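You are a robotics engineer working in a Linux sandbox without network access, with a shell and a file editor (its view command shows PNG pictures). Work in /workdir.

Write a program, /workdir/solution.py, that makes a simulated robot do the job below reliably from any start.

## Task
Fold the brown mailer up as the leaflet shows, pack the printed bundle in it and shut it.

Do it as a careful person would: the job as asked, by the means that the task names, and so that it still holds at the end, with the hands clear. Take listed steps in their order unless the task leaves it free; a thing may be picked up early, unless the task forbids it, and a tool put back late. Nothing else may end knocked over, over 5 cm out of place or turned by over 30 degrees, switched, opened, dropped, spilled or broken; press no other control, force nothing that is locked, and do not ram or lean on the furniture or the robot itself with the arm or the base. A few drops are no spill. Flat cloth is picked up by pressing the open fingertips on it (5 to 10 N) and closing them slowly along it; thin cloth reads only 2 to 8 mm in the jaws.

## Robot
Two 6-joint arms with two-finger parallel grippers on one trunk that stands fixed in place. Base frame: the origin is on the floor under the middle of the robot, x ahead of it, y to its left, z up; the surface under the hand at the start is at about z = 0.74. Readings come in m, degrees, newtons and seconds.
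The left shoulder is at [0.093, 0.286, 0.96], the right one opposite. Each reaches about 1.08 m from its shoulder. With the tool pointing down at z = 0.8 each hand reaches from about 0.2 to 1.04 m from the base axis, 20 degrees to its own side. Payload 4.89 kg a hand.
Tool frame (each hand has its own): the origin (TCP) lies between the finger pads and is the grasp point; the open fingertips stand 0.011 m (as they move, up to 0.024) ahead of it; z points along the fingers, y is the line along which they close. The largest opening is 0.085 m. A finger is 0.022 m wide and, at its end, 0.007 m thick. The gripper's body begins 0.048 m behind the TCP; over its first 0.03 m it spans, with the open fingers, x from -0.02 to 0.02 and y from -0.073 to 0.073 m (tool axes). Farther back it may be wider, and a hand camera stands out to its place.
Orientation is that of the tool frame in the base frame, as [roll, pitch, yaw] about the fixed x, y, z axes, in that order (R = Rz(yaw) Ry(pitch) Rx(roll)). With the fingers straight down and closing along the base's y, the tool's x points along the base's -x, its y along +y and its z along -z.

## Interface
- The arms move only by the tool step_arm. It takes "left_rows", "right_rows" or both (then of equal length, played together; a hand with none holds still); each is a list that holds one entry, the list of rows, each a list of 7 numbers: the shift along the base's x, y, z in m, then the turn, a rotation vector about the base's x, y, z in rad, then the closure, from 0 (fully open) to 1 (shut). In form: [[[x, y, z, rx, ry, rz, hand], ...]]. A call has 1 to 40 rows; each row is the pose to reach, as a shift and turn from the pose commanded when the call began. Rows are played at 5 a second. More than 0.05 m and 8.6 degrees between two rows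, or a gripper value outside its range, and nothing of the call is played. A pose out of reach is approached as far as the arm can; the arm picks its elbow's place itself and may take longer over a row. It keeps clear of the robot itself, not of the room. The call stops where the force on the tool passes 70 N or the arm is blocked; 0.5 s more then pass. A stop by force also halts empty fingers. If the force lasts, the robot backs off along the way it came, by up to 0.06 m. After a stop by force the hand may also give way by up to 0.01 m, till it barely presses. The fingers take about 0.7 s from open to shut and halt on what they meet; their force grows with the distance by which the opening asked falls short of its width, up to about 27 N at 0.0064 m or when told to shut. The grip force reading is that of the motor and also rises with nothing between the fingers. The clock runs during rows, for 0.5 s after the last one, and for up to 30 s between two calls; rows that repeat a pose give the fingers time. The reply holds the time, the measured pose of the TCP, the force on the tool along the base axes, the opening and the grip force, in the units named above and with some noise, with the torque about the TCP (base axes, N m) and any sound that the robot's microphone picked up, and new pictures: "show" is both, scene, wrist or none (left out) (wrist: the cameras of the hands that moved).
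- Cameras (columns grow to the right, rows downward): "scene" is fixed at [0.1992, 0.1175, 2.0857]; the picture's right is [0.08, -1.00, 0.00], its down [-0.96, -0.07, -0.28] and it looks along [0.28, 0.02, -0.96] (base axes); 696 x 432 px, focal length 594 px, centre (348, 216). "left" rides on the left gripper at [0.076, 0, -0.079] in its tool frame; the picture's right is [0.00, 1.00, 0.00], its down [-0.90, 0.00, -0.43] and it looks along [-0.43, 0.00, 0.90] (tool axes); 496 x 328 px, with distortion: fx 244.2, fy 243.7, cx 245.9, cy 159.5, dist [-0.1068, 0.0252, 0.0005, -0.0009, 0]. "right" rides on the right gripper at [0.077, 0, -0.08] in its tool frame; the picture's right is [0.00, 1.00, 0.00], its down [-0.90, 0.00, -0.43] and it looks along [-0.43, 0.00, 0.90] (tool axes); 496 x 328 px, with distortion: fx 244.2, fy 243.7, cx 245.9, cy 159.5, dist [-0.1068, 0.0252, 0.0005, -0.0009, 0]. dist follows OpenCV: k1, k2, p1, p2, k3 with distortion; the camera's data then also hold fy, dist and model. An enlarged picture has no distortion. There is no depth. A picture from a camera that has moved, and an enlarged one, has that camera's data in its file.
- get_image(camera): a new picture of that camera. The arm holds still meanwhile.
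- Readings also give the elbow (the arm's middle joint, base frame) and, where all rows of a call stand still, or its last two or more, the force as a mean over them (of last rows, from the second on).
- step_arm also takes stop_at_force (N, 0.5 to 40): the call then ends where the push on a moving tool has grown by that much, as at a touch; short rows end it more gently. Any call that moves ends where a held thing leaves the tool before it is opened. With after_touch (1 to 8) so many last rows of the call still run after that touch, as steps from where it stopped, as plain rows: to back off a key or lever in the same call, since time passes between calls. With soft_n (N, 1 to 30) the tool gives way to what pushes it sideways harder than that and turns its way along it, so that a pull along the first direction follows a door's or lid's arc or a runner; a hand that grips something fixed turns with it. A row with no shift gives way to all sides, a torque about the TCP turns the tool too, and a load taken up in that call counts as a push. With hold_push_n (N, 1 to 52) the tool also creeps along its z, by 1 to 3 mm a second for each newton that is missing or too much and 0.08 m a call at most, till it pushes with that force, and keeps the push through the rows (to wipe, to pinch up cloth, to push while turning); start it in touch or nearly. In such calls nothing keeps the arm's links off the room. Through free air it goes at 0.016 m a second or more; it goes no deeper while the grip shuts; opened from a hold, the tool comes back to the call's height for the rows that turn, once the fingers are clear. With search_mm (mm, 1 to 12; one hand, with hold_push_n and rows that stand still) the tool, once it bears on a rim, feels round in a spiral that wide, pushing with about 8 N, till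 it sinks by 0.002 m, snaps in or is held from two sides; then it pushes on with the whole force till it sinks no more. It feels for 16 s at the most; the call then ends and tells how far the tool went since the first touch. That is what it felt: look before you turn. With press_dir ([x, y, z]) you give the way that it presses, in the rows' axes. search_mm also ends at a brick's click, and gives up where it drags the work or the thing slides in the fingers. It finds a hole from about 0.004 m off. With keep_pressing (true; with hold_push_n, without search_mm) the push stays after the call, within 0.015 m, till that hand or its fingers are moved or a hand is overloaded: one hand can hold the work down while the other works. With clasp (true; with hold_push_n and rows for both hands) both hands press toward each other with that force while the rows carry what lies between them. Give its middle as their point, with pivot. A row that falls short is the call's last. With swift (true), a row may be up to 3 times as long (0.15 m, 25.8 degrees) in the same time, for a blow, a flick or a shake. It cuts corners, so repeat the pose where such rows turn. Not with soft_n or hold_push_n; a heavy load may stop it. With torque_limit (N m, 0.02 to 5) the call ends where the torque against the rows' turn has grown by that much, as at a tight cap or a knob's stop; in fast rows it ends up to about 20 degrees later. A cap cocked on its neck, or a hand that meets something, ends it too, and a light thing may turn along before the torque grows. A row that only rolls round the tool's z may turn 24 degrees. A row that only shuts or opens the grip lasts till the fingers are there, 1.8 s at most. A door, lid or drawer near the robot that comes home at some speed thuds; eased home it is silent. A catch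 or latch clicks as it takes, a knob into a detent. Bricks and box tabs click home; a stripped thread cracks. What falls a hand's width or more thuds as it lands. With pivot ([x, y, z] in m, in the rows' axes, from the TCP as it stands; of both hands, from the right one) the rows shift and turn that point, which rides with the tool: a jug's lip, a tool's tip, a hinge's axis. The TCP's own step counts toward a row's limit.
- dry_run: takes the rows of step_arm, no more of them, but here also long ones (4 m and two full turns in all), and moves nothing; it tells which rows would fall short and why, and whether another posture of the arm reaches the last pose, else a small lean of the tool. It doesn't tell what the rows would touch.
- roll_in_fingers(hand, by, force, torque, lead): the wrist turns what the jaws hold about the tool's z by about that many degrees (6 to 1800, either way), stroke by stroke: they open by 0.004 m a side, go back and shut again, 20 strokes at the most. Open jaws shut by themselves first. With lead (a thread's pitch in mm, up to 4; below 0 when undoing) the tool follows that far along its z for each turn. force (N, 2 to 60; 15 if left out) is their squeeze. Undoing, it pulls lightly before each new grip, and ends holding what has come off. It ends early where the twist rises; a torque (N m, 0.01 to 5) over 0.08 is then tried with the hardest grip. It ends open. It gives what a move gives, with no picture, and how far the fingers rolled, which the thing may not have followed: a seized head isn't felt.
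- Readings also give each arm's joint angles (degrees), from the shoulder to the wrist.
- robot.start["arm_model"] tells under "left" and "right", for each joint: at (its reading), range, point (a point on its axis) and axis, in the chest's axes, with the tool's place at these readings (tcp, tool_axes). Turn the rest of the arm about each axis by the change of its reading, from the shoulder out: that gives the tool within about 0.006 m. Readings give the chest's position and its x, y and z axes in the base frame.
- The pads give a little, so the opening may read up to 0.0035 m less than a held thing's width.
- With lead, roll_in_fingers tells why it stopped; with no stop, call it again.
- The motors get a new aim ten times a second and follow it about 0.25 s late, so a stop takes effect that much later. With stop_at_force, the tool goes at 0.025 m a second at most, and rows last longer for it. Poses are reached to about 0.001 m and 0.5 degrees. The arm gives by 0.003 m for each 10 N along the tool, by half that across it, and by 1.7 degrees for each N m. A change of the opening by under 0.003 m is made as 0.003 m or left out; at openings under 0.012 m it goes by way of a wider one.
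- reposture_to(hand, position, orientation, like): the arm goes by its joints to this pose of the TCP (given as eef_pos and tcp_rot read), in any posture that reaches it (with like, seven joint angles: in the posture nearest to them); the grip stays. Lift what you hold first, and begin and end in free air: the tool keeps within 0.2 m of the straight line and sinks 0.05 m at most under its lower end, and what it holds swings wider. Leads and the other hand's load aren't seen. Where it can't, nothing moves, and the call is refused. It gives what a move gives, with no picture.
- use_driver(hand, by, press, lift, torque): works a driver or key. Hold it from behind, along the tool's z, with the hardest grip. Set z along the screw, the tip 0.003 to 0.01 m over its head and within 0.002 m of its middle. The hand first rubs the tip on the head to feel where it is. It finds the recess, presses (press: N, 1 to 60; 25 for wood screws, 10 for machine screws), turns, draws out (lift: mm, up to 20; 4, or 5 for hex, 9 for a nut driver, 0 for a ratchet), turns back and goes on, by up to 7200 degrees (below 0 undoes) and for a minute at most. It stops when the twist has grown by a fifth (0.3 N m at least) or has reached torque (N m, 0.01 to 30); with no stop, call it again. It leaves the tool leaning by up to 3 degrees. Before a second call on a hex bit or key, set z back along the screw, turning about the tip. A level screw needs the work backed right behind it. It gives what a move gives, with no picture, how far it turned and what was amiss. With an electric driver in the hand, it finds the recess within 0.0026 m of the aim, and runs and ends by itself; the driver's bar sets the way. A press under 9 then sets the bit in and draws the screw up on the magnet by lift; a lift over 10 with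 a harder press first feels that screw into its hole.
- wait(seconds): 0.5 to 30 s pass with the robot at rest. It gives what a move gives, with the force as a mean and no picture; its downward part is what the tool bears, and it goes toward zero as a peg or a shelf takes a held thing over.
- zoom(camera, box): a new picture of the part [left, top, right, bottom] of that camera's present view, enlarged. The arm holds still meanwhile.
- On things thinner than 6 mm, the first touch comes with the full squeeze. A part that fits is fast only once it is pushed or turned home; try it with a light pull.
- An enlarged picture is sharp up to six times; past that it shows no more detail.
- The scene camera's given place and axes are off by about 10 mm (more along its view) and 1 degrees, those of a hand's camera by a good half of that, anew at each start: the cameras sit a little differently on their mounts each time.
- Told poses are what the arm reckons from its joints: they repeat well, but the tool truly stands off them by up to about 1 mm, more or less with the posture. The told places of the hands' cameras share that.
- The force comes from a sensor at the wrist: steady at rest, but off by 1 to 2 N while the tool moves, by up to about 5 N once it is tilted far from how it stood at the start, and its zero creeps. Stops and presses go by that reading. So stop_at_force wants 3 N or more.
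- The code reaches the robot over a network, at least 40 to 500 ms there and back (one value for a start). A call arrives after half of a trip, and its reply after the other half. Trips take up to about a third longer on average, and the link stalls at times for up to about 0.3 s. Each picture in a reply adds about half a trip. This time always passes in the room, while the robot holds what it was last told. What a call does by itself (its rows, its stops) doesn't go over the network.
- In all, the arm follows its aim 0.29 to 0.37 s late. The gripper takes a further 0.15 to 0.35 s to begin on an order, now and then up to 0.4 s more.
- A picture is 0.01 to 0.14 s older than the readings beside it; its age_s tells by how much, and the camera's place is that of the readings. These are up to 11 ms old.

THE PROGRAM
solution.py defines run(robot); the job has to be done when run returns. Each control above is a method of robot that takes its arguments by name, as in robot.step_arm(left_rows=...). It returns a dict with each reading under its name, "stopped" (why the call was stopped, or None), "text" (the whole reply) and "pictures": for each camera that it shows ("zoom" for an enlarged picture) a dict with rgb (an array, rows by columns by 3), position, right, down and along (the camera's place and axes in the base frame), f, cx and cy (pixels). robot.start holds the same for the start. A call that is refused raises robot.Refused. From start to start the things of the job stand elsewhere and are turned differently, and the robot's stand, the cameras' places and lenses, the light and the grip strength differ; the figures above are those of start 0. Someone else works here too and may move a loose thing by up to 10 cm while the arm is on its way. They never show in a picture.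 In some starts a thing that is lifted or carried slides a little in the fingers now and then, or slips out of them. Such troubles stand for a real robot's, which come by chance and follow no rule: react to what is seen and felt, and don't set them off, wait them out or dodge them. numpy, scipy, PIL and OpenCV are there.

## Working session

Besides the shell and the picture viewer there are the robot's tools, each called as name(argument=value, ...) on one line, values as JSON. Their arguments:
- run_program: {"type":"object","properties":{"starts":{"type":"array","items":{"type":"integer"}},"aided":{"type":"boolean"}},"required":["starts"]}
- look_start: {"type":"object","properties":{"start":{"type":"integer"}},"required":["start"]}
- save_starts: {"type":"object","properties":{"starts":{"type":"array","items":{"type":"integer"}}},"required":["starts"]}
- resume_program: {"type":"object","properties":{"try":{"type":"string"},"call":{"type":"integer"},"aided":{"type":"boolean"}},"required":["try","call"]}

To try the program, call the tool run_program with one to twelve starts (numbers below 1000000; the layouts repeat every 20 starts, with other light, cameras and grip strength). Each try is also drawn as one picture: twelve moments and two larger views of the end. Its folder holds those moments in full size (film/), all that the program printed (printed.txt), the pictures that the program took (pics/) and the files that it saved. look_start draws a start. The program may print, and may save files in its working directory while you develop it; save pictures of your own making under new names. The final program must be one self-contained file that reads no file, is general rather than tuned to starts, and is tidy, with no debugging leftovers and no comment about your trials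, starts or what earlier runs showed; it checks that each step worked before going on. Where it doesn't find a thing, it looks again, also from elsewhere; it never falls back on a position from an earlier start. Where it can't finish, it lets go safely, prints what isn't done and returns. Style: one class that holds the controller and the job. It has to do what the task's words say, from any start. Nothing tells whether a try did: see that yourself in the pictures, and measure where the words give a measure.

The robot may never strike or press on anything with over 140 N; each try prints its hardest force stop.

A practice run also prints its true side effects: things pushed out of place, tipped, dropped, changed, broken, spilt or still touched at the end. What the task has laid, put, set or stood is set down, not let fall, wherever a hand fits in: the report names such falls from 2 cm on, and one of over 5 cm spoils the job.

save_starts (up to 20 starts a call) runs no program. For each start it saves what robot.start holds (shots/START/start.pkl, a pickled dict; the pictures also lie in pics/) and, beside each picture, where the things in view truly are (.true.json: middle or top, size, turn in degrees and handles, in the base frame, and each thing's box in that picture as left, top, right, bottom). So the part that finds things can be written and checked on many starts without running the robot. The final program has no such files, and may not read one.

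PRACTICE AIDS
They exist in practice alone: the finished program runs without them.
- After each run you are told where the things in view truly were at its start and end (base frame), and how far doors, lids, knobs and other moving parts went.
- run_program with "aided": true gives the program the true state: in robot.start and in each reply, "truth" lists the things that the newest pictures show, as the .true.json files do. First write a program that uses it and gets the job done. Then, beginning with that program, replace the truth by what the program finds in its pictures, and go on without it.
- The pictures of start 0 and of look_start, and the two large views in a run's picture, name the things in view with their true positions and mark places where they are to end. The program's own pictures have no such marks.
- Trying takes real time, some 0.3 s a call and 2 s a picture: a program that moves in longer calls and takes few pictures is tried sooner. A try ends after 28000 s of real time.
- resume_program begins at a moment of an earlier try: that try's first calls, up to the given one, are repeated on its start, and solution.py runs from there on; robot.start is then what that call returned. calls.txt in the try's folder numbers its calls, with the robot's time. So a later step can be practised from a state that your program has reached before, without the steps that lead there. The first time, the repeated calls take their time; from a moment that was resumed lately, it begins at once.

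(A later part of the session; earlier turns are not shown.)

run_program(starts=[29,38,40,44,45,50,54], aided=true)

```text
start 29: the program ran to its end; ended at 818 s after 385 calls; force stops 0; side effects: none; picture: runs/074_start29/film.png
truly, at the start (base frame, m): brown mailer middle [0.417, 0.185, 0.741], turned -66.0 degrees; printed bundle middle [0.449, -0.151, 0.766], turned 3.0 degrees; brown mailer inside top [0.42, 0.187, 0.743], turned -66.0 degrees; brown mailer right inner wall middle [0.502, -0.01, 0.741], turned to 0.0 degrees (shut 90.0, open 0.0); brown mailer right wall top middle [0.49, 0.017, 0.741], turned to 0.0 degrees (shut 90.0, open 0.0); brown mailer right outer wall middle [0.478, 0.044, 0.741], turned to -0.0 degrees (shut 90.0, open 0.0); brown mailer right back ear middle [0.545, 0.082, 0.741], turned to 0.0 degrees (shut 90.0, open 0.0); brown mailer left lid wing middle [0.505, 0.371, 0.741], turned to 0.0 degrees (shut 90.0, open 0.0); brown mailer left back ear middle [0.428, 0.35, 0.741], turned to 0.0 degrees (shut 90.0, open 0.0); bundle board middle [0.449, -0.151, 0.743], turned -87.0 degrees; brown mailer right front ear middle [0.405, 0.021, 0.741], turned to -0.0 degrees (shut 90.0, open 0.0); brown mailer right lid wing middle [0.613, 0.124, 0.741], turned to 0.0 degrees (shut 90.0, open 0.0); brown mailer left outer wall middle [0.355, 0.327, 0.741], turned to -0.0 degrees (shut 90.0, open 0.0); brown mailer left wall top middle [0.343, 0.354, 0.741], turned to 0.0 degrees (shut 90.0, open 0.0); brown mailer lid middle [0.558, 0.247, 0.741], turned to -0.0 degrees (shut 90.0, open 0.0); brown mailer left inner wall middle [0.332, 0.38, 0.741], turned to 0.0 degrees (shut 90.0, open 0.0)
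truly, at the end (base frame, m): brown mailer right wall top middle [0.47, 0.096, 0.794], turned to 94.2 degrees (shut 90.0, open 0.0); brown mailer left wall top middle [0.478, 0.345, 0.794], turned to 94.7 degrees (shut 90.0, open 0.0); brown mailer right outer wall middle [0.47, 0.093, 0.768], turned to 89.5 degrees (shut 90.0, open 0.0); brown mailer right lid wing middle [0.471, 0.104, 0.773], turned to 89.4 degrees (shut 90.0, open 0.0); brown mailer left outer wall middle [0.478, 0.348, 0.768], turned to 89.5 degrees (shut 90.0, open 0.0); brown mailer left lid wing middle [0.478, 0.337, 0.773], turned to 88.8 degrees (shut 90.0, open 0.0); brown mailer right inner wall middle [0.471, 0.1, 0.768], turned to 85.0 degrees (shut 90.0, open 0.0); brown mailer left inner wall middle [0.478, 0.341, 0.768], turned to 84.5 degrees (shut 90.0, open 0.0); brown mailer lid middle [0.475, 0.22, 0.792], turned to 91.2 degrees (shut 90.0, open 0.0); bundle board middle [0.449, -0.151, 0.743], turned -87.0 degrees; brown mailer back wall middle [0.525, 0.219, 0.768], turned to 91.4 degrees (shut 90.0, open 0.0); brown mailer front wall middle [0.422, 0.222, 0.768], turned to 89.1 degrees (shut 90.0, open 0.0); brown mailer tuck flap middle [0.425, 0.222, 0.767], turned to 88.3 degrees (shut 90.0, open 0.0); mailer leaflet middle [0.812, 0.222, 0.873], turned -91.0 degrees
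truly, parts that move: brown mailer right inner wall turns from 90 (shut) to 0 (open) degrees: 0 at the start, -17.4 to 110.9 on the way, 85 at the end; brown mailer right wall top turns from 90 (shut) to 0 (open) degrees: 0 at the start, -13.1 to 99.3 on the way, 94.2 at the end; brown mailer right outer wall turns from 90 (shut) to 0 (open) degrees: -0 at the start, -0 to 90.5 on the way, 89.5 at the end; brown mailer right back ear turns from 90 (shut) to 0 (open) degrees: 0 at the start, -27.4 to 151.5 on the way, 89.5 at the end; brown mailer left lid wing turns from 90 (shut) to 0 (open) degrees: 0 at the start, -1.4 to 149.5 on the way, 88.8 at the end; brown mailer left back ear turns from 90 (shut) to 0 (open) degrees: 0 at the start, -27.4 to 151.5 on the way, 89.5 at the end; brown mailer right front ear turns from 90 (shut) to 0 (open) degrees: -0 at the start, -27.9 to 155.9 on the way, 89.4 at the end; brown mailer right lid wing turns from 90 (shut) to 0 (open) degrees: 0 at the start, 0 to 152.6 on the way, 89.4 at the end
survey [-0.6  1.1 -0. ] [ 447.7 -148.1    2.5   46.     0.3] =0@15 @25  moved 12 -> [444.3 194.1 -85. ] =1@35 FW156>87 =2@59 BW152>88 =3@92 =4@102 @105 -13-13 @110 -13-13 RBE160>90 RFE160>93 =5@127 @130 -13-13 @136 -13-13 LBE160>90 LFE160>92 =6@153 *[197] click =7@201 *[236] click =8@240 @261 bundle [  1.2 -29.3  -0.6] err [ 2.8  0.5  0.  -0.1] 0.47  @270 bundle [-3.3 -4.  -0.1] err [ 0.3 -0.3  0.5  0. ] 0.32  @283 bundle [ 0.  -3.3 -0.5] err [-0.2  0.3  0.   0. ] 0.32  =9@283 LLW152>84 LLW159>88 =10@307 RLW152>83 RLW159>89 =11@330 TF150>82 =12@354 @369  moved 7 -> [472.6 221.9 -90.9] =13@385

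start 38: the program ran to its end; ended at 773 s after 359 calls; force stops 0; side effects: none; picture: runs/074_start38/film.png
truly, at the start (base frame, m): brown mailer middle [0.387, 0.219, 0.741], turned -105.0 degrees; printed bundle middle [0.44, -0.156, 0.766], turned 150.0 degrees; brown mailer inside top [0.391, 0.218, 0.743], turned -105.0 degrees; brown mailer left inner wall middle [0.44, 0.425, 0.741], turned to 0.0 degrees (shut 90.0, open 0.0); brown mailer left wall top middle [0.433, 0.397, 0.741], turned to 0.0 degrees (shut 90.0, open 0.0); brown mailer left back ear middle [0.498, 0.341, 0.741], turned to 0.0 degrees (shut 90.0, open 0.0); brown mailer left lid wing middle [0.571, 0.311, 0.741], turned to 0.0 degrees (shut 90.0, open 0.0); brown mailer left outer wall middle [0.425, 0.368, 0.741], turned to -0.0 degrees (shut 90.0, open 0.0); brown mailer right lid wing middle [0.503, 0.049, 0.741], turned to 0.0 degrees (shut 90.0, open 0.0); brown mailer left front ear middle [0.349, 0.38, 0.741], turned to -0.0 degrees (shut 90.0, open 0.0); brown mailer right back ear middle [0.424, 0.058, 0.741], turned to 0.0 degrees (shut 90.0, open 0.0); brown mailer tuck flap middle [0.607, 0.162, 0.741], turned to -0.0 degrees (shut 90.0, open 0.0); brown mailer lid middle [0.536, 0.18, 0.741], turned to -0.0 degrees (shut 90.0, open 0.0); mailer leaflet middle [0.781, 0.188, 0.873], turned -80.0 degrees; bundle board middle [0.44, -0.156, 0.743], turned 60.0 degrees; brown mailer back wall middle [0.462, 0.199, 0.741], turned to -0.0 degrees (shut 90.0, open 0.0)
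truly, at the end (base frame, m): brown mailer right wall top middle [0.471, 0.121, 0.794], turned to 94.0 degrees (shut 90.0, open 0.0); brown mailer left wall top middle [0.477, 0.369, 0.794], turned to 94.7 degrees (shut 90.0, open 0.0); brown mailer right lid wing middle [0.472, 0.129, 0.774], turned to 88.8 degrees (shut 90.0, open 0.0); brown mailer right outer wall middle [0.471, 0.118, 0.768], turned to 89.5 degrees (shut 90.0, open 0.0); brown mailer left lid wing middle [0.477, 0.362, 0.774], turned to 88.8 degrees (shut 90.0, open 0.0); brown mailer left outer wall middle [0.477, 0.373, 0.768], turned to 89.5 degrees (shut 90.0, open 0.0); brown mailer right inner wall middle [0.471, 0.125, 0.768], turned to 85.3 degrees (shut 90.0, open 0.0); brown mailer left inner wall middle [0.477, 0.366, 0.768], turned to 84.5 degrees (shut 90.0, open 0.0); brown mailer lid middle [0.474, 0.245, 0.793], turned to 90.5 degrees (shut 90.0, open 0.0); brown mailer back wall middle [0.525, 0.244, 0.768], turned to 91.1 degrees (shut 90.0, open 0.0); brown mailer tuck flap middle [0.425, 0.246, 0.768], turned to 89.0 degrees (shut 90.0, open 0.0); brown mailer front wall middle [0.422, 0.247, 0.768], turned to 89.3 degrees (shut 90.0, open 0.0); bundle board middle [0.44, -0.156, 0.743], turned 60.0 degrees; mailer leaflet middle [0.781, 0.188, 0.873], turned -80.0 degrees
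truly, parts that move: brown mailer left inner wall turns from 90 (shut) to 0 (open) degrees: 0 at the start, -14.5 to 110.4 on the way, 84.5 at the end; brown mailer left wall top turns from 90 (shut) to 0 (open) degrees: 0 at the start, -11.4 to 98.8 on the way, 94.7 at the end; brown mailer left back ear turns from 90 (shut) to 0 (open) degrees: 0 at the start, -27.8 to 152.1 on the way, 89.4 at the end; brown mailer left lid wing turns from 90 (shut) to 0 (open) degrees: 0 at the start, -1.5 to 148.1 on the way, 88.8 at the end; brown mailer left outer wall turns from 90 (shut) to 0 (open) degrees: -0 at the start, -0 to 90.5 on the way, 89.5 at the end; brown mailer right lid wing turns from 90 (shut) to 0 (open) degrees: 0 at the start, 0 to 147.5 on the way, 88.8 at the end; brown mailer left front ear turns from 90 (shut) to 0 (open) degrees: -0 at the start, -21.9 to 153.6 on the way, 89.4 at the end; brown mailer right back ear turns from 90 (shut) to 0 (open) degrees: 0 at the start, -27.8 to 152.3 on the way, 89.4 at the end
survey [-0.2  0.4 -0.2] [ 438.1 -154.5  150.    46.     0.3] =0@15 @25  moved 6 -> [398.2 207.3 -92.6] =1@25 FW156> @47 86 moved 6 -> [404.8 206.3 -92.7] =2@48 BW152>88 =3@82 @92  moved 7 -> [461.8 239.8 -90.9] =4@102 @105 -9-13 @110 -9-13 RBE160>91 RFE160>92 =5@127 @130 -9-13 @136 -9-13 LBE160>91 LFE160>92 =6@153 *[198] click =7@202 *[237] click =8@241 @271 bundle [-1.4 -3.3 -0.3] err [ 0.3 -0.6 -0.5  0. ] 0.30  =9@271 LLW152>84 =10@288 RLW152>85 =11@304 TF150>82 =12@328 =13@359

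start 40: the program ran to its end; ended at 783 s after 365 calls; force stops 0; side effects: none; picture: runs/074_start40/film.png
truly, at the start (base frame, m): brown mailer middle [0.491, 0.186, 0.741], turned -111.0 degrees; printed bundle middle [0.544, -0.158, 0.766], turned 76.0 degrees; brown mailer inside top [0.495, 0.185, 0.743], turned -111.0 degrees; bundle board middle [0.544, -0.158, 0.743], turned -14.0 degrees; brown mailer right lid wing middle [0.586, 0.004, 0.741], turned to 0.0 degrees (shut 90.0, open 0.0); brown mailer right back ear middle [0.509, 0.022, 0.741], turned to 0.0 degrees (shut 90.0, open 0.0); brown mailer left inner wall middle [0.569, 0.384, 0.741], turned to 0.0 degrees (shut 90.0, open 0.0); brown mailer right inner wall middle [0.413, -0.012, 0.741], turned to 0.0 degrees (shut 90.0, open 0.0); brown mailer right wall top middle [0.424, 0.015, 0.741], turned to 0.0 degrees (shut 90.0, open 0.0); brown mailer left wall top middle [0.558, 0.357, 0.741], turned to 0.0 degrees (shut 90.0, open 0.0); brown mailer right outer wall middle [0.435, 0.043, 0.741], turned to -0.0 degrees (shut 90.0, open 0.0); brown mailer left back ear middle [0.616, 0.294, 0.741], turned to 0.0 degrees (shut 90.0, open 0.0); brown mailer left outer wall middle [0.547, 0.33, 0.741], turned to -0.0 degrees (shut 90.0, open 0.0); brown mailer left lid wing middle [0.685, 0.255, 0.741], turned to 0.0 degrees (shut 90.0, open 0.0); brown mailer left front ear middle [0.473, 0.35, 0.741], turned to -0.0 degrees (shut 90.0, open 0.0); brown mailer lid middle [0.635, 0.13, 0.741], turned to -0.0 degrees (shut 90.0, open 0.0)
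truly, at the end (base frame, m): brown mailer left wall top middle [0.476, 0.409, 0.794], turned to 94.7 degrees (shut 90.0, open 0.0); brown mailer right wall top middle [0.471, 0.161, 0.794], turned to 93.9 degrees (shut 90.0, open 0.0); brown mailer left lid wing middle [0.476, 0.401, 0.773], turned to 88.8 degrees (shut 90.0, open 0.0); brown mailer left outer wall middle [0.476, 0.412, 0.768], turned to 89.5 degrees (shut 90.0, open 0.0); brown mailer right lid wing middle [0.472, 0.168, 0.773], turned to 88.8 degrees (shut 90.0, open 0.0); brown mailer right outer wall middle [0.471, 0.157, 0.768], turned to 89.5 degrees (shut 90.0, open 0.0); brown mailer left inner wall middle [0.476, 0.405, 0.768], turned to 84.5 degrees (shut 90.0, open 0.0); brown mailer right inner wall middle [0.471, 0.164, 0.768], turned to 85.3 degrees (shut 90.0, open 0.0); brown mailer lid middle [0.474, 0.285, 0.792], turned to 91.1 degrees (shut 90.0, open 0.0); brown mailer back wall middle [0.524, 0.284, 0.768], turned to 91.2 degrees (shut 90.0, open 0.0); brown mailer tuck flap middle [0.425, 0.286, 0.767], turned to 88.4 degrees (shut 90.0, open 0.0); brown mailer front wall middle [0.422, 0.286, 0.768], turned to 89.3 degrees (shut 90.0, open 0.0); bundle board middle [0.544, -0.158, 0.743], turned -14.0 degrees; mailer leaflet middle [0.879, 0.208, 0.873], turned -102.0 degrees
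truly, parts that move: brown mailer right lid wing turns from 90 (shut) to 0 (open) degrees: 0 at the start, 0 to 148.7 on the way, 88.8 at the end; brown mailer right back ear turns from 90 (shut) to 0 (open) degrees: 0 at the start, -27.8 to 149.8 on the way, 89.4 at the end; brown mailer left inner wall turns from 90 (shut) to 0 (open) degrees: 0 at the start, -15.9 to 109.6 on the way, 84.5 at the end; brown mailer right inner wall turns from 90 (shut) to 0 (open) degrees: 0 at the start, 0 to 109.5 on the way, 85.3 at the end; brown mailer right wall top turns from 90 (shut) to 0 (open) degrees: 0 at the start, 0 to 99.3 on the way, 93.9 at the end; brown mailer left wall top turns from 90 (shut) to 0 (open) degrees: 0 at the start, -12.3 to 99 on the way, 94.7 at the end; brown mailer right outer wall turns from 90 (shut) to 0 (open) degrees: -0 at the start, -0 to 90.5 on the way, 89.5 at the end; brown mailer left back ear turns from 90 (shut) to 0 (open) degrees: 0 at the start, -27.8 to 152.5 on the way, 89.4 at the end
survey [-0.5 -0.5  0. ] [ 543.7 -157.6   76.    46.     0.3] =0@15 @25  moved 10 -> [472.6 225.6 -93.9] =1@25 FW156>86 =2@49 BW152>88 =3@83 =4@103 @106 -11-13 @111 -11-13 RBE160>89 RFE160>92 =5@128 @131 -11-13 @137 -11-13 LBE160>91 LFE160>91 =6@154 *[198] click =7@202 *[235] click =8@239 @269 bundle [ 0.  -4.7 -0.4] err [ 1.9 -0.8 -0.5  0. ] 0.31  =9@269 LLW152>84 =10@287 RLW152>83 RLW158>88 =11@310 TF150>82 =12@334 =13@365

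start 44: the program ran to its end; ended at 802 s after 348 calls; force stops 0; side effects: none; picture: runs/074_start44/film.png
truly, at the start (base frame, m): brown mailer middle [0.452, 0.171, 0.741], turned -97.0 degrees; printed bundle middle [0.529, -0.143, 0.766], turned -156.0 degrees; brown mailer inside top [0.456, 0.17, 0.743], turned -97.0 degrees; brown mailer left inner wall middle [0.479, 0.382, 0.741], turned to 0.0 degrees (shut 90.0, open 0.0); brown mailer left wall top middle [0.476, 0.353, 0.741], turned to 0.0 degrees (shut 90.0, open 0.0); brown mailer left outer wall middle [0.472, 0.324, 0.741], turned to -0.0 degrees (shut 90.0, open 0.0); bundle board middle [0.529, -0.143, 0.743], turned 114.0 degrees; brown mailer left back ear middle [0.547, 0.306, 0.741], turned to 0.0 degrees (shut 90.0, open 0.0); brown mailer left front ear middle [0.395, 0.326, 0.741], turned to -0.0 degrees (shut 90.0, open 0.0); brown mailer right lid wing middle [0.589, 0.017, 0.741], turned to 0.0 degrees (shut 90.0, open 0.0); brown mailer right back ear middle [0.51, 0.016, 0.741], turned to 0.0 degrees (shut 90.0, open 0.0); brown mailer right inner wall middle [0.425, -0.04, 0.741], turned to 0.0 degrees (shut 90.0, open 0.0); brown mailer left lid wing middle [0.623, 0.285, 0.741], turned to 0.0 degrees (shut 90.0, open 0.0); brown mailer right wall top middle [0.429, -0.012, 0.741], turned to 0.0 degrees (shut 90.0, open 0.0); brown mailer right outer wall middle [0.433, 0.018, 0.741], turned to -0.0 degrees (shut 90.0, open 0.0); brown mailer back wall middle [0.53, 0.161, 0.741], turned to -0.0 degrees (shut 90.0, open 0.0)
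truly, at the end (base frame, m): brown mailer right wall top middle [0.471, 0.11, 0.794], turned to 94.2 degrees (shut 90.0, open 0.0); brown mailer left wall top middle [0.475, 0.358, 0.794], turned to 94.7 degrees (shut 90.0, open 0.0); brown mailer right lid wing middle [0.472, 0.117, 0.774], turned to 88.8 degrees (shut 90.0, open 0.0); brown mailer right outer wall middle [0.471, 0.106, 0.768], turned to 89.5 degrees (shut 90.0, open 0.0); brown mailer left lid wing middle [0.475, 0.35, 0.774], turned to 88.8 degrees (shut 90.0, open 0.0); brown mailer left outer wall middle [0.475, 0.361, 0.768], turned to 89.5 degrees (shut 90.0, open 0.0); brown mailer right inner wall middle [0.471, 0.113, 0.768], turned to 85.0 degrees (shut 90.0, open 0.0); brown mailer left inner wall middle [0.475, 0.354, 0.768], turned to 84.5 degrees (shut 90.0, open 0.0); brown mailer lid middle [0.474, 0.234, 0.793], turned to 90.8 degrees (shut 90.0, open 0.0); bundle board middle [0.529, -0.143, 0.743], turned 114.0 degrees; brown mailer back wall middle [0.524, 0.233, 0.768], turned to 91.2 degrees (shut 90.0, open 0.0); brown mailer tuck flap middle [0.424, 0.235, 0.768], turned to 88.7 degrees (shut 90.0, open 0.0); brown mailer front wall middle [0.421, 0.235, 0.768], turned to 89.3 degrees (shut 90.0, open 0.0); mailer leaflet middle [0.826, 0.299, 0.873], turned -84.0 degrees
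truly, parts that move: brown mailer left inner wall turns from 90 (shut) to 0 (open) degrees: 0 at the start, -17.6 to 110.6 on the way, 84.5 at the end; brown mailer left wall top turns from 90 (shut) to 0 (open) degrees: 0 at the start, -13.2 to 98.6 on the way, 94.7 at the end; brown mailer left outer wall turns from 90 (shut) to 0 (open) degrees: -0 at the start, -0 to 90.5 on the way, 89.5 at the end; brown mailer left back ear turns from 90 (shut) to 0 (open) degrees: 0 at the start, -27.8 to 152.4 on the way, 89.4 at the end; brown mailer left front ear turns from 90 (shut) to 0 (open) degrees: -0 at the start, -23.7 to 154.1 on the way, 89.4 at the end; brown mailer right lid wing turns from 90 (shut) to 0 (open) degrees: 0 at the start, 0 to 146.4 on the way, 88.8 at the end; brown mailer right back ear turns from 90 (shut) to 0 (open) degrees: 0 at the start, -27.8 to 150.2 on the way, 89.4 at the end; brown mailer right inner wall turns from 90 (shut) to 0 (open) degrees: 0 at the start, -17.4 to 109.6 on the way, 85 at the end
survey [-0.1  0.7 -0. ] [ 528.6 -141.9   25.    46.     0.3] =0@15 =1@25 FW156>86 =2@49 BW152>88 =3@82 =4@92 @95 -10-13 @100 -10-13 RBE160>89 RFE160>92 =5@117 @120 -10-13 @126 -10-13 LBE160>90 LFE160>92 =6@143 *[188] click =7@192 *[225] click =8@229 @259 bundle [-0.7 -4.  -0.1] err [ 1.3 -0.4 -0.5  0. ] 0.29  =9@259 LLW152>85 =10@276 RLW152>84 =11@293 TF150>84 =12@317 =13@348

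start 45: the program ran to its end; ended at 861 s after 347 calls; force stops 0; side effects: none; picture: runs/074_start45/film.png
truly, at the start (base frame, m): brown mailer middle [0.424, 0.274, 0.741], turned -88.0 degrees; printed bundle middle [0.389, -0.105, 0.766], turned -52.0 degrees; brown mailer inside top [0.428, 0.274, 0.743], turned -88.0 degrees; brown mailer right back ear middle [0.505, 0.13, 0.741], turned to 0.0 degrees (shut 90.0, open 0.0); brown mailer right lid wing middle [0.584, 0.144, 0.741], turned to 0.0 degrees (shut 90.0, open 0.0); brown mailer right inner wall middle [0.431, 0.061, 0.741], turned to 0.0 degrees (shut 90.0, open 0.0); brown mailer right wall top middle [0.43, 0.09, 0.741], turned to 0.0 degrees (shut 90.0, open 0.0); brown mailer right outer wall middle [0.429, 0.12, 0.741], turned to -0.0 degrees (shut 90.0, open 0.0); brown mailer left inner wall middle [0.418, 0.487, 0.741], turned to 0.0 degrees (shut 90.0, open 0.0); brown mailer left wall top middle [0.419, 0.458, 0.741], turned to 0.0 degrees (shut 90.0, open 0.0); bundle board middle [0.389, -0.105, 0.743], turned -142.0 degrees; brown mailer left outer wall middle [0.42, 0.428, 0.741], turned to -0.0 degrees (shut 90.0, open 0.0); brown mailer right front ear middle [0.352, 0.126, 0.741], turned to -0.0 degrees (shut 90.0, open 0.0); brown mailer left back ear middle [0.496, 0.423, 0.741], turned to 0.0 degrees (shut 90.0, open 0.0); brown mailer left front ear middle [0.343, 0.418, 0.741], turned to -0.0 degrees (shut 90.0, open 0.0); brown mailer lid middle [0.579, 0.279, 0.741], turned to -0.0 degrees (shut 90.0, open 0.0)
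truly, at the end (base frame, m): brown mailer right wall top middle [0.468, 0.171, 0.794], turned to 93.9 degrees (shut 90.0, open 0.0); brown mailer left wall top middle [0.477, 0.42, 0.794], turned to 94.7 degrees (shut 90.0, open 0.0); brown mailer right outer wall middle [0.468, 0.168, 0.768], turned to 89.5 degrees (shut 90.0, open 0.0); brown mailer right lid wing middle [0.469, 0.179, 0.773], turned to 88.8 degrees (shut 90.0, open 0.0); brown mailer left outer wall middle [0.477, 0.423, 0.768], turned to 89.5 degrees (shut 90.0, open 0.0); brown mailer left lid wing middle [0.477, 0.412, 0.773], turned to 88.8 degrees (shut 90.0, open 0.0); brown mailer right inner wall middle [0.468, 0.175, 0.768], turned to 85.3 degrees (shut 90.0, open 0.0); brown mailer left inner wall middle [0.477, 0.416, 0.768], turned to 84.5 degrees (shut 90.0, open 0.0); brown mailer lid middle [0.473, 0.296, 0.792], turned to 91.3 degrees (shut 90.0, open 0.0); brown mailer back wall middle [0.523, 0.294, 0.768], turned to 91.3 degrees (shut 90.0, open 0.0); brown mailer front wall middle [0.421, 0.297, 0.768], turned to 89.2 degrees (shut 90.0, open 0.0); brown mailer tuck flap middle [0.424, 0.297, 0.767], turned to 88.3 degrees (shut 90.0, open 0.0); bundle board middle [0.389, -0.105, 0.743], turned -142.0 degrees; mailer leaflet middle [0.773, 0.34, 0.873], turned -86.0 degrees
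truly, parts that move: brown mailer right back ear turns from 90 (shut) to 0 (open) degrees: 0 at the start, -31.1 to 152.7 on the way, 89.4 at the end; brown mailer right lid wing turns from 90 (shut) to 0 (open) degrees: 0 at the start, -0.3 to 147.8 on the way, 88.8 at the end; brown mailer right inner wall turns from 90 (shut) to 0 (open) degrees: 0 at the start, -17.3 to 110.8 on the way, 85.3 at the end; brown mailer right wall top turns from 90 (shut) to 0 (open) degrees: 0 at the start, -12.5 to 98.8 on the way, 93.9 at the end; brown mailer right outer wall turns from 90 (shut) to 0 (open) degrees: -0 at the start, -0 to 90.5 on the way, 89.5 at the end; brown mailer left inner wall turns from 90 (shut) to 0 (open) degrees: 0 at the start, -17.5 to 109.1 on the way, 84.5 at the end; brown mailer left wall top turns from 90 (shut) to 0 (open) degrees: 0 at the start, -13.3 to 98.9 on the way, 94.7 at the end; brown mailer left outer wall turns from 90 (shut) to 0 (open) degrees: -0 at the start, -0 to 90.5 on the way, 89.5 at the end
survey [ 0.6 -0.4 -0. ] [ 390.2 -102.7  128.5   46.     0.2] =0@15 =1@25 FW156>86 =2@49 BW152>89 =3@82 =4@92 @95 -11-15 @99 -11-15 RBE160>90 RFE160>95 =5@116 @119 -11-15 @125 -11-15 LBE160>93 LFE160>90 =6@142 *[186] click =7@190 *[224] click =8@228 @258 bundle [ 0.7 -3.3 -0.7] err [ 0.5  0.6 -0.5  0. ] 0.26  =9@258 LLW152>88 =10@276 RLW152>85 =11@292 TF150>83 =12@316 =13@347

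start 50: the program ran to its end; ended at 797 s after 351 calls; force stops 0; side effects: none; picture: runs/074_start50/film.png
truly, at the start (base frame, m): brown mailer middle [0.398, 0.033, 0.741], turned -107.0 degrees; printed bundle middle [0.458, -0.286, 0.766], turned -139.0 degrees; brown mailer inside top [0.401, 0.032, 0.743], turned -107.0 degrees; bundle board middle [0.458, -0.286, 0.743], turned 131.0 degrees; brown mailer left back ear middle [0.514, 0.15, 0.741], turned to 0.0 degrees (shut 90.0, open 0.0); brown mailer left lid wing middle [0.586, 0.116, 0.741], turned to 0.0 degrees (shut 90.0, open 0.0); brown mailer left outer wall middle [0.443, 0.18, 0.741], turned to -0.0 degrees (shut 90.0, open 0.0); brown mailer left wall top middle [0.452, 0.209, 0.741], turned to 0.0 degrees (shut 90.0, open 0.0); brown mailer left inner wall middle [0.461, 0.237, 0.741], turned to 0.0 degrees (shut 90.0, open 0.0); brown mailer right lid wing middle [0.506, -0.142, 0.741], turned to 0.0 degrees (shut 90.0, open 0.0); brown mailer back wall middle [0.472, 0.01, 0.741], turned to -0.0 degrees (shut 90.0, open 0.0); brown mailer left front ear middle [0.368, 0.196, 0.741], turned to -0.0 degrees (shut 90.0, open 0.0); brown mailer right back ear middle [0.427, -0.129, 0.741], turned to 0.0 degrees (shut 90.0, open 0.0); brown mailer lid middle [0.545, -0.012, 0.741], turned to -0.0 degrees (shut 90.0, open 0.0); mailer leaflet middle [0.836, 0.121, 0.873], turned -107.0 degrees; brown mailer tuck flap middle [0.615, -0.034, 0.741], turned to -0.0 degrees (shut 90.0, open 0.0)
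truly, at the end (base frame, m): brown mailer right wall top middle [0.463, 0.062, 0.794], turned to 94.0 degrees (shut 90.0, open 0.0); brown mailer left wall top middle [0.482, 0.31, 0.794], turned to 94.7 degrees (shut 90.0, open 0.0); brown mailer right lid wing middle [0.464, 0.07, 0.774], turned to 88.7 degrees (shut 90.0, open 0.0); brown mailer right outer wall middle [0.463, 0.059, 0.768], turned to 89.5 degrees (shut 90.0, open 0.0); brown mailer left lid wing middle [0.481, 0.302, 0.774], turned to 88.7 degrees (shut 90.0, open 0.0); brown mailer left outer wall middle [0.482, 0.313, 0.768], turned to 89.5 degrees (shut 90.0, open 0.0); brown mailer right inner wall middle [0.463, 0.066, 0.768], turned to 85.3 degrees (shut 90.0, open 0.0); brown mailer left inner wall middle [0.481, 0.306, 0.768], turned to 84.5 degrees (shut 90.0, open 0.0); brown mailer lid middle [0.473, 0.186, 0.794], turned to 90.0 degrees (shut 90.0, open 0.0); brown mailer back wall middle [0.523, 0.182, 0.768], turned to 91.2 degrees (shut 90.0, open 0.0); brown mailer tuck flap middle [0.424, 0.19, 0.769], turned to 89.6 degrees (shut 90.0, open 0.0); brown mailer front wall middle [0.421, 0.19, 0.768], turned to 89.3 degrees (shut 90.0, open 0.0); bundle board middle [0.458, -0.286, 0.743], turned 131.0 degrees; mailer leaflet middle [0.836, 0.121, 0.873], turned -107.0 degrees
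truly, parts that move: brown mailer left back ear turns from 90 (shut) to 0 (open) degrees: 0 at the start, -27.9 to 152.5 on the way, 89.4 at the end; brown mailer left lid wing turns from 90 (shut) to 0 (open) degrees: 0 at the start, -0.7 to 148.9 on the way, 88.7 at the end; brown mailer left outer wall turns from 90 (shut) to 0 (open) degrees: -0 at the start, -0 to 90.5 on the way, 89.5 at the end; brown mailer left wall top turns from 90 (shut) to 0 (open) degrees: 0 at the start, -13.1 to 98.8 on the way, 94.7 at the end; brown mailer left inner wall turns from 90 (shut) to 0 (open) degrees: 0 at the start, -17.3 to 110.7 on the way, 84.5 at the end; brown mailer right lid wing turns from 90 (shut) to 0 (open) degrees: 0 at the start, 0 to 145.5 on the way, 88.7 at the end; brown mailer back wall turns from 90 (shut) to 0 (open) degrees: -0 at the start, -0 to 148 on the way, 91.2 at the end; brown mailer left front ear turns from 90 (shut) to 0 (open) degrees: -0 at the start, -22.5 to 153.1 on the way, 89.4 at the end
survey [-0.8 -0.4  0.1] [ 458.2 -285.6   41.    46.     0.4] =0@15 @25  moved 20 -> [462.5 186.5 -93.6] =1@25 FW156>86 =2@49 BW152>88 =3@83 =4@83 @86 -9-13 @91 -9-13 RBE160>90 RFE160>92 =5@108 @111 -9-13 @117 -9-13 LBE160>91 LFE160>91 =6@134 @183 side LOW 90/90 LWT 94/70 LIW 85/109
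 *[190] click =7@194 *[227] click =8@231 @261 bundle [-0.5 -4.   0.5] err [ 0.6 -0.9  0.5  0. ] 0.37  =9@261 LLW152>86 =10@278 RLW152>84 =11@295 TF150>83 =12@320 =13@351

start 54: the program ran to its end; ended at 650 s after 316 calls; force stops 0; side effects: pk box flap is still touched; pk bundle is still touched; picture: runs/074_start54/film.png
truly, at the start (base frame, m): brown mailer middle [0.453, 0.221, 0.741], turned -98.0 degrees; printed bundle middle [0.514, -0.095, 0.766], turned 67.0 degrees; brown mailer inside top [0.457, 0.22, 0.743], turned -98.0 degrees; bundle board middle [0.514, -0.095, 0.743], turned -23.0 degrees; brown mailer right lid wing middle [0.587, 0.065, 0.741], turned to 0.0 degrees (shut 90.0, open 0.0); brown mailer right back ear middle [0.507, 0.065, 0.741], turned to 0.0 degrees (shut 90.0, open 0.0); brown mailer right inner wall middle [0.422, 0.01, 0.741], turned to 0.0 degrees (shut 90.0, open 0.0); brown mailer right wall top middle [0.426, 0.039, 0.741], turned to 0.0 degrees (shut 90.0, open 0.0); brown mailer right outer wall middle [0.431, 0.068, 0.741], turned to -0.0 degrees (shut 90.0, open 0.0); brown mailer left inner wall middle [0.484, 0.431, 0.741], turned to 0.0 degrees (shut 90.0, open 0.0); brown mailer left back ear middle [0.55, 0.354, 0.741], turned to 0.0 degrees (shut 90.0, open 0.0); brown mailer left wall top middle [0.48, 0.403, 0.741], turned to 0.0 degrees (shut 90.0, open 0.0); brown mailer left lid wing middle [0.626, 0.332, 0.741], turned to 0.0 degrees (shut 90.0, open 0.0); brown mailer left outer wall middle [0.475, 0.373, 0.741], turned to -0.0 degrees (shut 90.0, open 0.0); brown mailer right front ear middle [0.356, 0.087, 0.741], turned to -0.0 degrees (shut 90.0, open 0.0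); brown mailer lid middle [0.606, 0.198, 0.741], turned to -0.0 degrees (shut 90.0, open 0.0)
truly, at the end (base frame, m): brown mailer middle [0.472, 0.348, 0.741], turned -89.0 degrees; printed bundle middle [0.469, 0.348, 0.763], turned 91.0 degrees; brown mailer inside top [0.476, 0.348, 0.743], turned -89.0 degrees; brown mailer tuck flap middle [0.505, 0.349, 0.914], turned to 25.6 degrees (shut 90.0, open 0.0); brown mailer front wall middle [0.42, 0.347, 0.768], turned to 89.5 degrees (shut 90.0, open 0.0); brown mailer lid middle [0.519, 0.349, 0.844], turned to 2.3 degrees (shut 90.0, open 0.0); brown mailer left wall top middle [0.47, 0.472, 0.794], turned to 94.7 degrees (shut 90.0, open 0.0); brown mailer back wall middle [0.523, 0.349, 0.768], turned to 91.2 degrees (shut 90.0, open 0.0); brown mailer left inner wall middle [0.47, 0.469, 0.768], turned to 84.5 degrees (shut 90.0, open 0.0); brown mailer left front ear middle [0.441, 0.472, 0.767], turned to 89.4 degrees (shut 90.0, open 0.0); brown mailer left lid wing middle [0.499, 0.466, 0.844], turned to 85.9 degrees (shut 90.0, open 0.0); brown mailer left outer wall middle [0.47, 0.476, 0.768], turned to 89.5 degrees (shut 90.0, open 0.0); brown mailer right lid wing middle [0.502, 0.231, 0.844], turned to 86.3 degrees (shut 90.0, open 0.0); brown mailer right wall top middle [0.474, 0.224, 0.794], turned to 94.0 degrees (shut 90.0, open 0.0); brown mailer right inner wall middle [0.473, 0.228, 0.768], turned to 85.2 degrees (shut 90.0, open 0.0); brown mailer right outer wall middle [0.474, 0.221, 0.768], turned to 89.5 degrees (shut 90.0, open 0.0)
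truly, parts that move: brown mailer right lid wing turns from 90 (shut) to 0 (open) degrees: 0 at the start, 0 to 150.6 on the way, 86.3 at the end; brown mailer right back ear turns from 90 (shut) to 0 (open) degrees: 0 at the start, -27.8 to 151.7 on the way, 89.4 at the end; brown mailer right inner wall turns from 90 (shut) to 0 (open) degrees: 0 at the start, -15.5 to 110.5 on the way, 85.2 at the end; brown mailer right wall top turns from 90 (shut) to 0 (open) degrees: 0 at the start, -12.2 to 99.2 on the way, 94 at the end; brown mailer right outer wall turns from 90 (shut) to 0 (open) degrees: -0 at the start, -0 to 90.5 on the way, 89.5 at the end; brown mailer left inner wall turns from 90 (shut) to 0 (open) degrees: 0 at the start, -17.8 to 109.2 on the way, 84.5 at the end; brown mailer left back ear turns from 90 (shut) to 0 (open) degrees: 0 at the start, -27.8 to 155.1 on the way, 89.5 at the end; brown mailer left wall top turns from 90 (shut) to 0 (open) degrees: 0 at the start, -13.4 to 98.9 on the way, 94.7 at the end
survey [ 0.5 -0.4  0.1] [515.2 -93.7  67.5  46.    0.4] =0@15 @25  moved 8 -> [456.  284.4 -91.5] =1@25 FW156>87 =2@49 BW152>88 =3@83 @93  moved 6 -> [469.1 342.5 -90.1] =4@93 @96 -12-13 @101 -12-13 RBE160>90 RFE160>92 =5@118 @121 -12-13 @127 -12-13 LBE160>92 LFE160>91 =6@144 *[189] click =7@193 *[226] click =8@230 @260 bundle [ 2.6 -1.9  0.9] err [ 1.1 -0.7  0.   0. ] 0.34  =9@260 LLW152>86 =10@278 RLW152>86 =11@295 TF150> *[307] right hand out of reach, approached as far as the arm can: row 10 (row 10: the arm would meet the other arm; short by 0.002 m and 3.0 degrees)Interrupted: an arm was stopped (right hand out of reach, approached as far as the arm can)
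 *[309] right hand out of reach, approached as far as the arm can: row 1 (row 1: the arm would meet the other arm; short by 0.015 m and 0.0 degrees)Interrupted: an arm was stopped (right hand out of reach, approached as far as the arm can)
 *[311] right hand out of reach, approached as far as the arm can: row 1 (row 1: the arm would meet the other arm; short by 0.015 m and 0.0 degrees)Interrupted: an arm was stopped (right hand out of reach, approached as far as the arm can)
 *[313] right hand out of reach, approached as far as the arm can: row 1 (row 1: the arm would meet the other arm; short by 0.015 m and 0.0 degrees)Interrupted: an arm was stopped (right hand out of reach, approached as far as the arm can)
FAIL 313 fold the tuck flap
```

```bash
cd /workdir; cat dev/dry.py; sed -n 1,200p dev/fake.py
```

```text
"kinematic dry check of the new program: dry.py x,y ... | dry.py map"
import sys,io,contextlib
from off import *
import fake
class Dry(MailerJob):
    carrying=None
    def look(s,ranges=None,anywhere=False):
        for n,(lo,hi) in (ranges or {}).items():
            if lo==-60: continue
            if hi==124: s.known[n]=(70 if s.cnt.setdefault('f'+n,0)==0 and AGAIN else 88); s.cnt['f'+n]=1
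            elif hi==60: s.known[n]=28
            elif hi==104: s.known[n]=80
            elif hi==100 or hi==92: s.known[n]=90
        return 0
    def push(s,h):
        f=sys._getframe(1)
        return 16 if f.f_code.co_name!='press' else 3*f.f_locals.get('depth',0)
    def seat_tab(s): super().seat_tab(); s.heard+='click'
    def look_at_bundle(s,hs,hands=0,reach=130):
        s.cnt['b']=s.cnt.get('b',0)+1; k=s.cnt['b']
        if k==1: return False
        s.bundle=s.board if k<4 else (*s.bundle[:3],112,1) if k==4 else (*(s.pose()+(0,5*(k==5),0)),43,1); return True
    def opening(s,h): return 43 if s.carrying and h==s.worker else super().opening(h)
    def survey(s):
        s.cnt={}; s.known.update(x=s.XY[0],y=s.XY[1],yaw=-90); s.bundle=s.board=(BUN[0],s.XY[1]+BUN[1],BUN[2],46,1); s.limits={1:None,-1:None}
        for (x, y, z), spin, lean in (((150, 130, 300), 0, 0), ((140, -30, 280), 0, 0), ((160, 50, 260), -55, 0), ((190, -20, 170), 0, 15),((190, 50, 190), 75, 28)):
            s.move(s.hover((x, y, z), tool(spin, lean)), s.hover((-x, y, z), tool(-spin, -lean)), rest=1)
    def make_room(s,*a): s.drag(np.array([s.pose()]))
AGAIN=os.environ.get('AGAIN'); BUN=eval(os.environ.get('BUN','(480,-380,20)'))
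def one(XY):
    f=fake.Fake(); s=Dry(f); s.XY=XY; out=[]
    for n,st,_ in s.steps()[:int(os.environ.get('N',99))]:
        k=len(f.log); st(); out.append((n,f.log[k:]))
    return out,f.n,f.t
if __name__=='__main__':
    import multiprocessing as mp
    XY=[eval(a) for a in sys.argv[1:]] if sys.argv[1]!='map' else [(x,y) for x in (330,380,440,510) for y in (60,140,220,300)]
    for xy,(out,n,t) in zip(XY,mp.Pool(2).map(one,XY)):
        print('==',xy,n,round(t))
        for name,log in out:
            w={}
            for l in log:
                fn=l.split("'")[3]
                for it in l.split(']: ')[1].split(', '):
                    k,v=it.rsplit(' ',1)
                    if k!='at' or os.environ.get('PARTS'): w[fn+':'+k]=min(w.get(fn+':'+k,1e9),float(v))
            if w: print('  ',name,*[f'{k} {v:.4g};' for k,v in w.items()])
"""kinematic stand-in for the robot: joint limits, reach and arm-to-arm clearance of a planned sequence"""
import numpy as np, pickle, sys, io, contextlib
from scipy.spatial.transform import Rotation as Rot
class Arm:
    def __init__(s,m):
        k=[0,1,3,4,5,6]; s.q0=np.radians(np.array(m['at'])[k]); s.rng=np.radians(np.array(m['range'])[k])
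        s.p=np.array(m['point'])[k]+[0,0,.96]; s.a=np.array(m['axis'],float)[k]; s.a/=np.linalg.norm(s.a,axis=1)[:,None]
        s.t=np.array(m['tcp'])+[0,0,.96]; s.R=Rot.from_matrix(np.array(m['tool_axes']).T).as_matrix(); s.q=s.q0.copy()
    def fk(s,q):
        R=np.eye(3); t=np.zeros(3); P=[]; A=[]
        for i in range(6):
            P.append(R@s.p[i]+t); A.append(R@s.a[i]); r=Rot.from_rotvec(s.a[i]*(q[i]-s.q0[i])).as_matrix()
            t=t+R@(s.p[i]-r@s.p[i]); R=R@r
        return R@s.t+t,R@s.R,np.array(P),np.array(A)
    def ik(s,p,R):
        q=s.q.copy()
        for _ in range(30):
            t,r,P,A=s.fk(q); e=np.r_[p-t,Rot.from_matrix(R@r.T).as_rotvec()*.3]
            if np.linalg.norm(e)<1e-5: break
            J=np.vstack([np.cross(A,t-P).T,A.T*.3]); q=q+np.clip(np.linalg.solve(J.T@J+1e-5*np.eye(6),J.T@e),-.2,.2)
        d=np.degrees(np.abs(q-s.q).max()); s.q=q; return np.linalg.norm(e),d
    def balls(s):
        t,r,P,A=s.fk(s.q); z=r[:,2]; B=[]
        def seg(a,b,rad,n): B.extend(np.r_[a+(b-a)*u,rad] for u in np.linspace(0,1,n))
        seg(P[1],P[2],.06,8); e=P[2]+A[2]*((P[3]-P[2])@A[2]); seg(P[2],e,.06,2); seg(e,P[3],.045,8); seg(P[3],P[4],.045,3); seg(P[4],P[5],.045,3)
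        seg(P[5]+z*-.03,t-z*.10,.04,4); seg(t-z*.075-r[:,1]*.04,t-z*.075+r[:,1]*.04,.025,3); seg(t-z*.04,t+z*.01,.013,3)
        c=t+r[:,0]*.076-z*.079; seg(c,c,.022,1)
        return np.array(B)
class Fake:
    class Refused(Exception): pass
    def __init__(s,n=4):
        s.start=pickle.load(open(f'/workdir/shots/{n}/start.pkl','rb')); s.arm={h:Arm(s.start['arm_model'][h]) for h in ('left','right')}
        s.cmd={h:(np.array(s.start[h+'_eef_pos']),Rot.from_euler('xyz',s.start[h+'_tcp_rot'],degrees=True)) for h in s.arm}; s.w={h:.085 for h in s.arm}; s.n=0; s.t=0; s.log=[]
    def reply(s):
        r={'stopped':None,'text':'','pictures':{},'t':s.t}
        for h,(p,R) in s.cmd.items(): r.update({h+'_eef_pos':p,h+'_tcp_rot':R.as_euler('xyz',degrees=True),h+'_width':s.w[h],h+'_contact_force':np.zeros(3),h+'_ft_torque':np.zeros(3),h+'_grasp_force':0,h+'_joint angles':np.insert(np.degrees(s.arm[h].q),2,0)})
        return r
    def step_arm(s,left_rows=None,right_rows=None,**k):
        s.n+=1; rows={h:r[0] for h,r in (('left',left_rows),('right',right_rows)) if r}; c0=dict(s.cmd); bad={}
        who=[f.function for f in __import__('inspect').stack()[2:5:1][0:1]+__import__("inspect").stack()[3:4]]
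        def note(k,v): bad[k]=min(bad.get(k,1e9),v)
        for i in range(len(next(iter(rows.values())))):
            s.t+=.2
            for h in rows:
                r=rows[h][i]; p=c0[h][0]+r[:3]; R=Rot.from_rotvec(r[3:6])*c0[h][1]; s.cmd[h]=(p,R); s.w[h]=.085*(1-r[6]); a=s.arm[h]
                e,d=a.ik(p,R.as_matrix())
                if e>1e-3: note(h+' unreachable',-e*1000)
                if d>25: note(h+' jump',-d)
                m=np.degrees(np.minimum(a.q-a.rng[:,0],a.rng[:,1]-a.q))
                for j in np.where(m<np.array([5,5,4,5,5,6]))[0]: note(f'{h[0]}j{j+1}',m[j])
                if np.degrees(a.q[2])<22: note(h[0]+'straight',np.degrees(a.q[2]))
                if abs(np.sin(a.q[4]))<.25: note(h+' wrist-sing',np.degrees(np.arcsin(abs(np.sin(a.q[4])))))
            L,R_=s.arm['left'].balls(),s.arm['right'].balls()
            D=np.linalg.norm(L[:,None,:3]-R_[None,:,:3],axis=2)-L[:,None,3]-R_[None,:,3]
            if D.min()<float(__import__("os").environ.get("CL",.06)): i_,j_=np.unravel_index(D.argmin(),D.shape); note('arms',D.min()*1000); bad['at']=i_+j_/100
            for h,B in (('left',L),('right',R_)):
                B=B[10:]; z=(B[:14,2]-B[:14,3]-.74).min()*1000
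                if z<float(__import__("os").environ.get("ZT",20)): note(h+" table",z)
                c=np.hypot(np.maximum(B[:,0]-.16,0),np.maximum(B[:,2]-.797,0))-B[:,3]
                if c.min()<.02: note(h+' beam',c.min()*1000)
        s.t+=.7
        if bad: s.log.append(f'call {s.n} {who}: '+', '.join(f'{k} {v:.2f}' if k=='at' else f'{k} {v:.0f}' for k,v in bad.items()))
        return s.reply()
    def wait(s,seconds): s.n+=1; s.t+=seconds; return s.reply()
    def zoom(s,**k): s.n+=1; return s.reply()
    def get_image(s,**k): s.n+=1; return s.reply()
if __name__=='__main__':
    sys.path.insert(0,'/workdir'); import solution as S, os; os.chdir('/tmp')
    for xy in sys.argv[1:]:
        x,y=map(float,xy.split(','))
        def ft(s): s.o=S.V(x,y,740); s.R=S.Rz(-90)
        import collections; S.Lib.angs=lambda s:''; _i=S.Lib.__init__
        def ii(s,r,_i=_i): _i(s,r); s.truth=collections.defaultdict(lambda:dict(now=30,centre=[.5,-.15,.76],yaw=20))
        S.Lib.__init__=ii
        S.Lib.frame_truth=ft; S.Lib.snap=lambda s:0; S.Job.drag=lambda *a:0
        f=Fake()
        if getattr(S,'STATE',None):
            for h,(p,q,w) in S.STATE['cmd'].items():
                p0,R0=f.cmd[h]; p=np.array(p)/1000; R=Rot.from_quat(q); rv=(R*R0.inv()).as_rotvec()
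                for t in np.linspace(0,1,30): f.arm[h].ik(p0+(p-p0)*t,(Rot.from_rotvec(rv*t)*R0).as_matrix())
                f.cmd[h]=(p,R)
        with contextlib.redirect_stdout(io.StringIO()): S.run(f)
        print('==',xy,f.n,'calls',round(f.t),'s'); print(*f.log,sep='\n')
```

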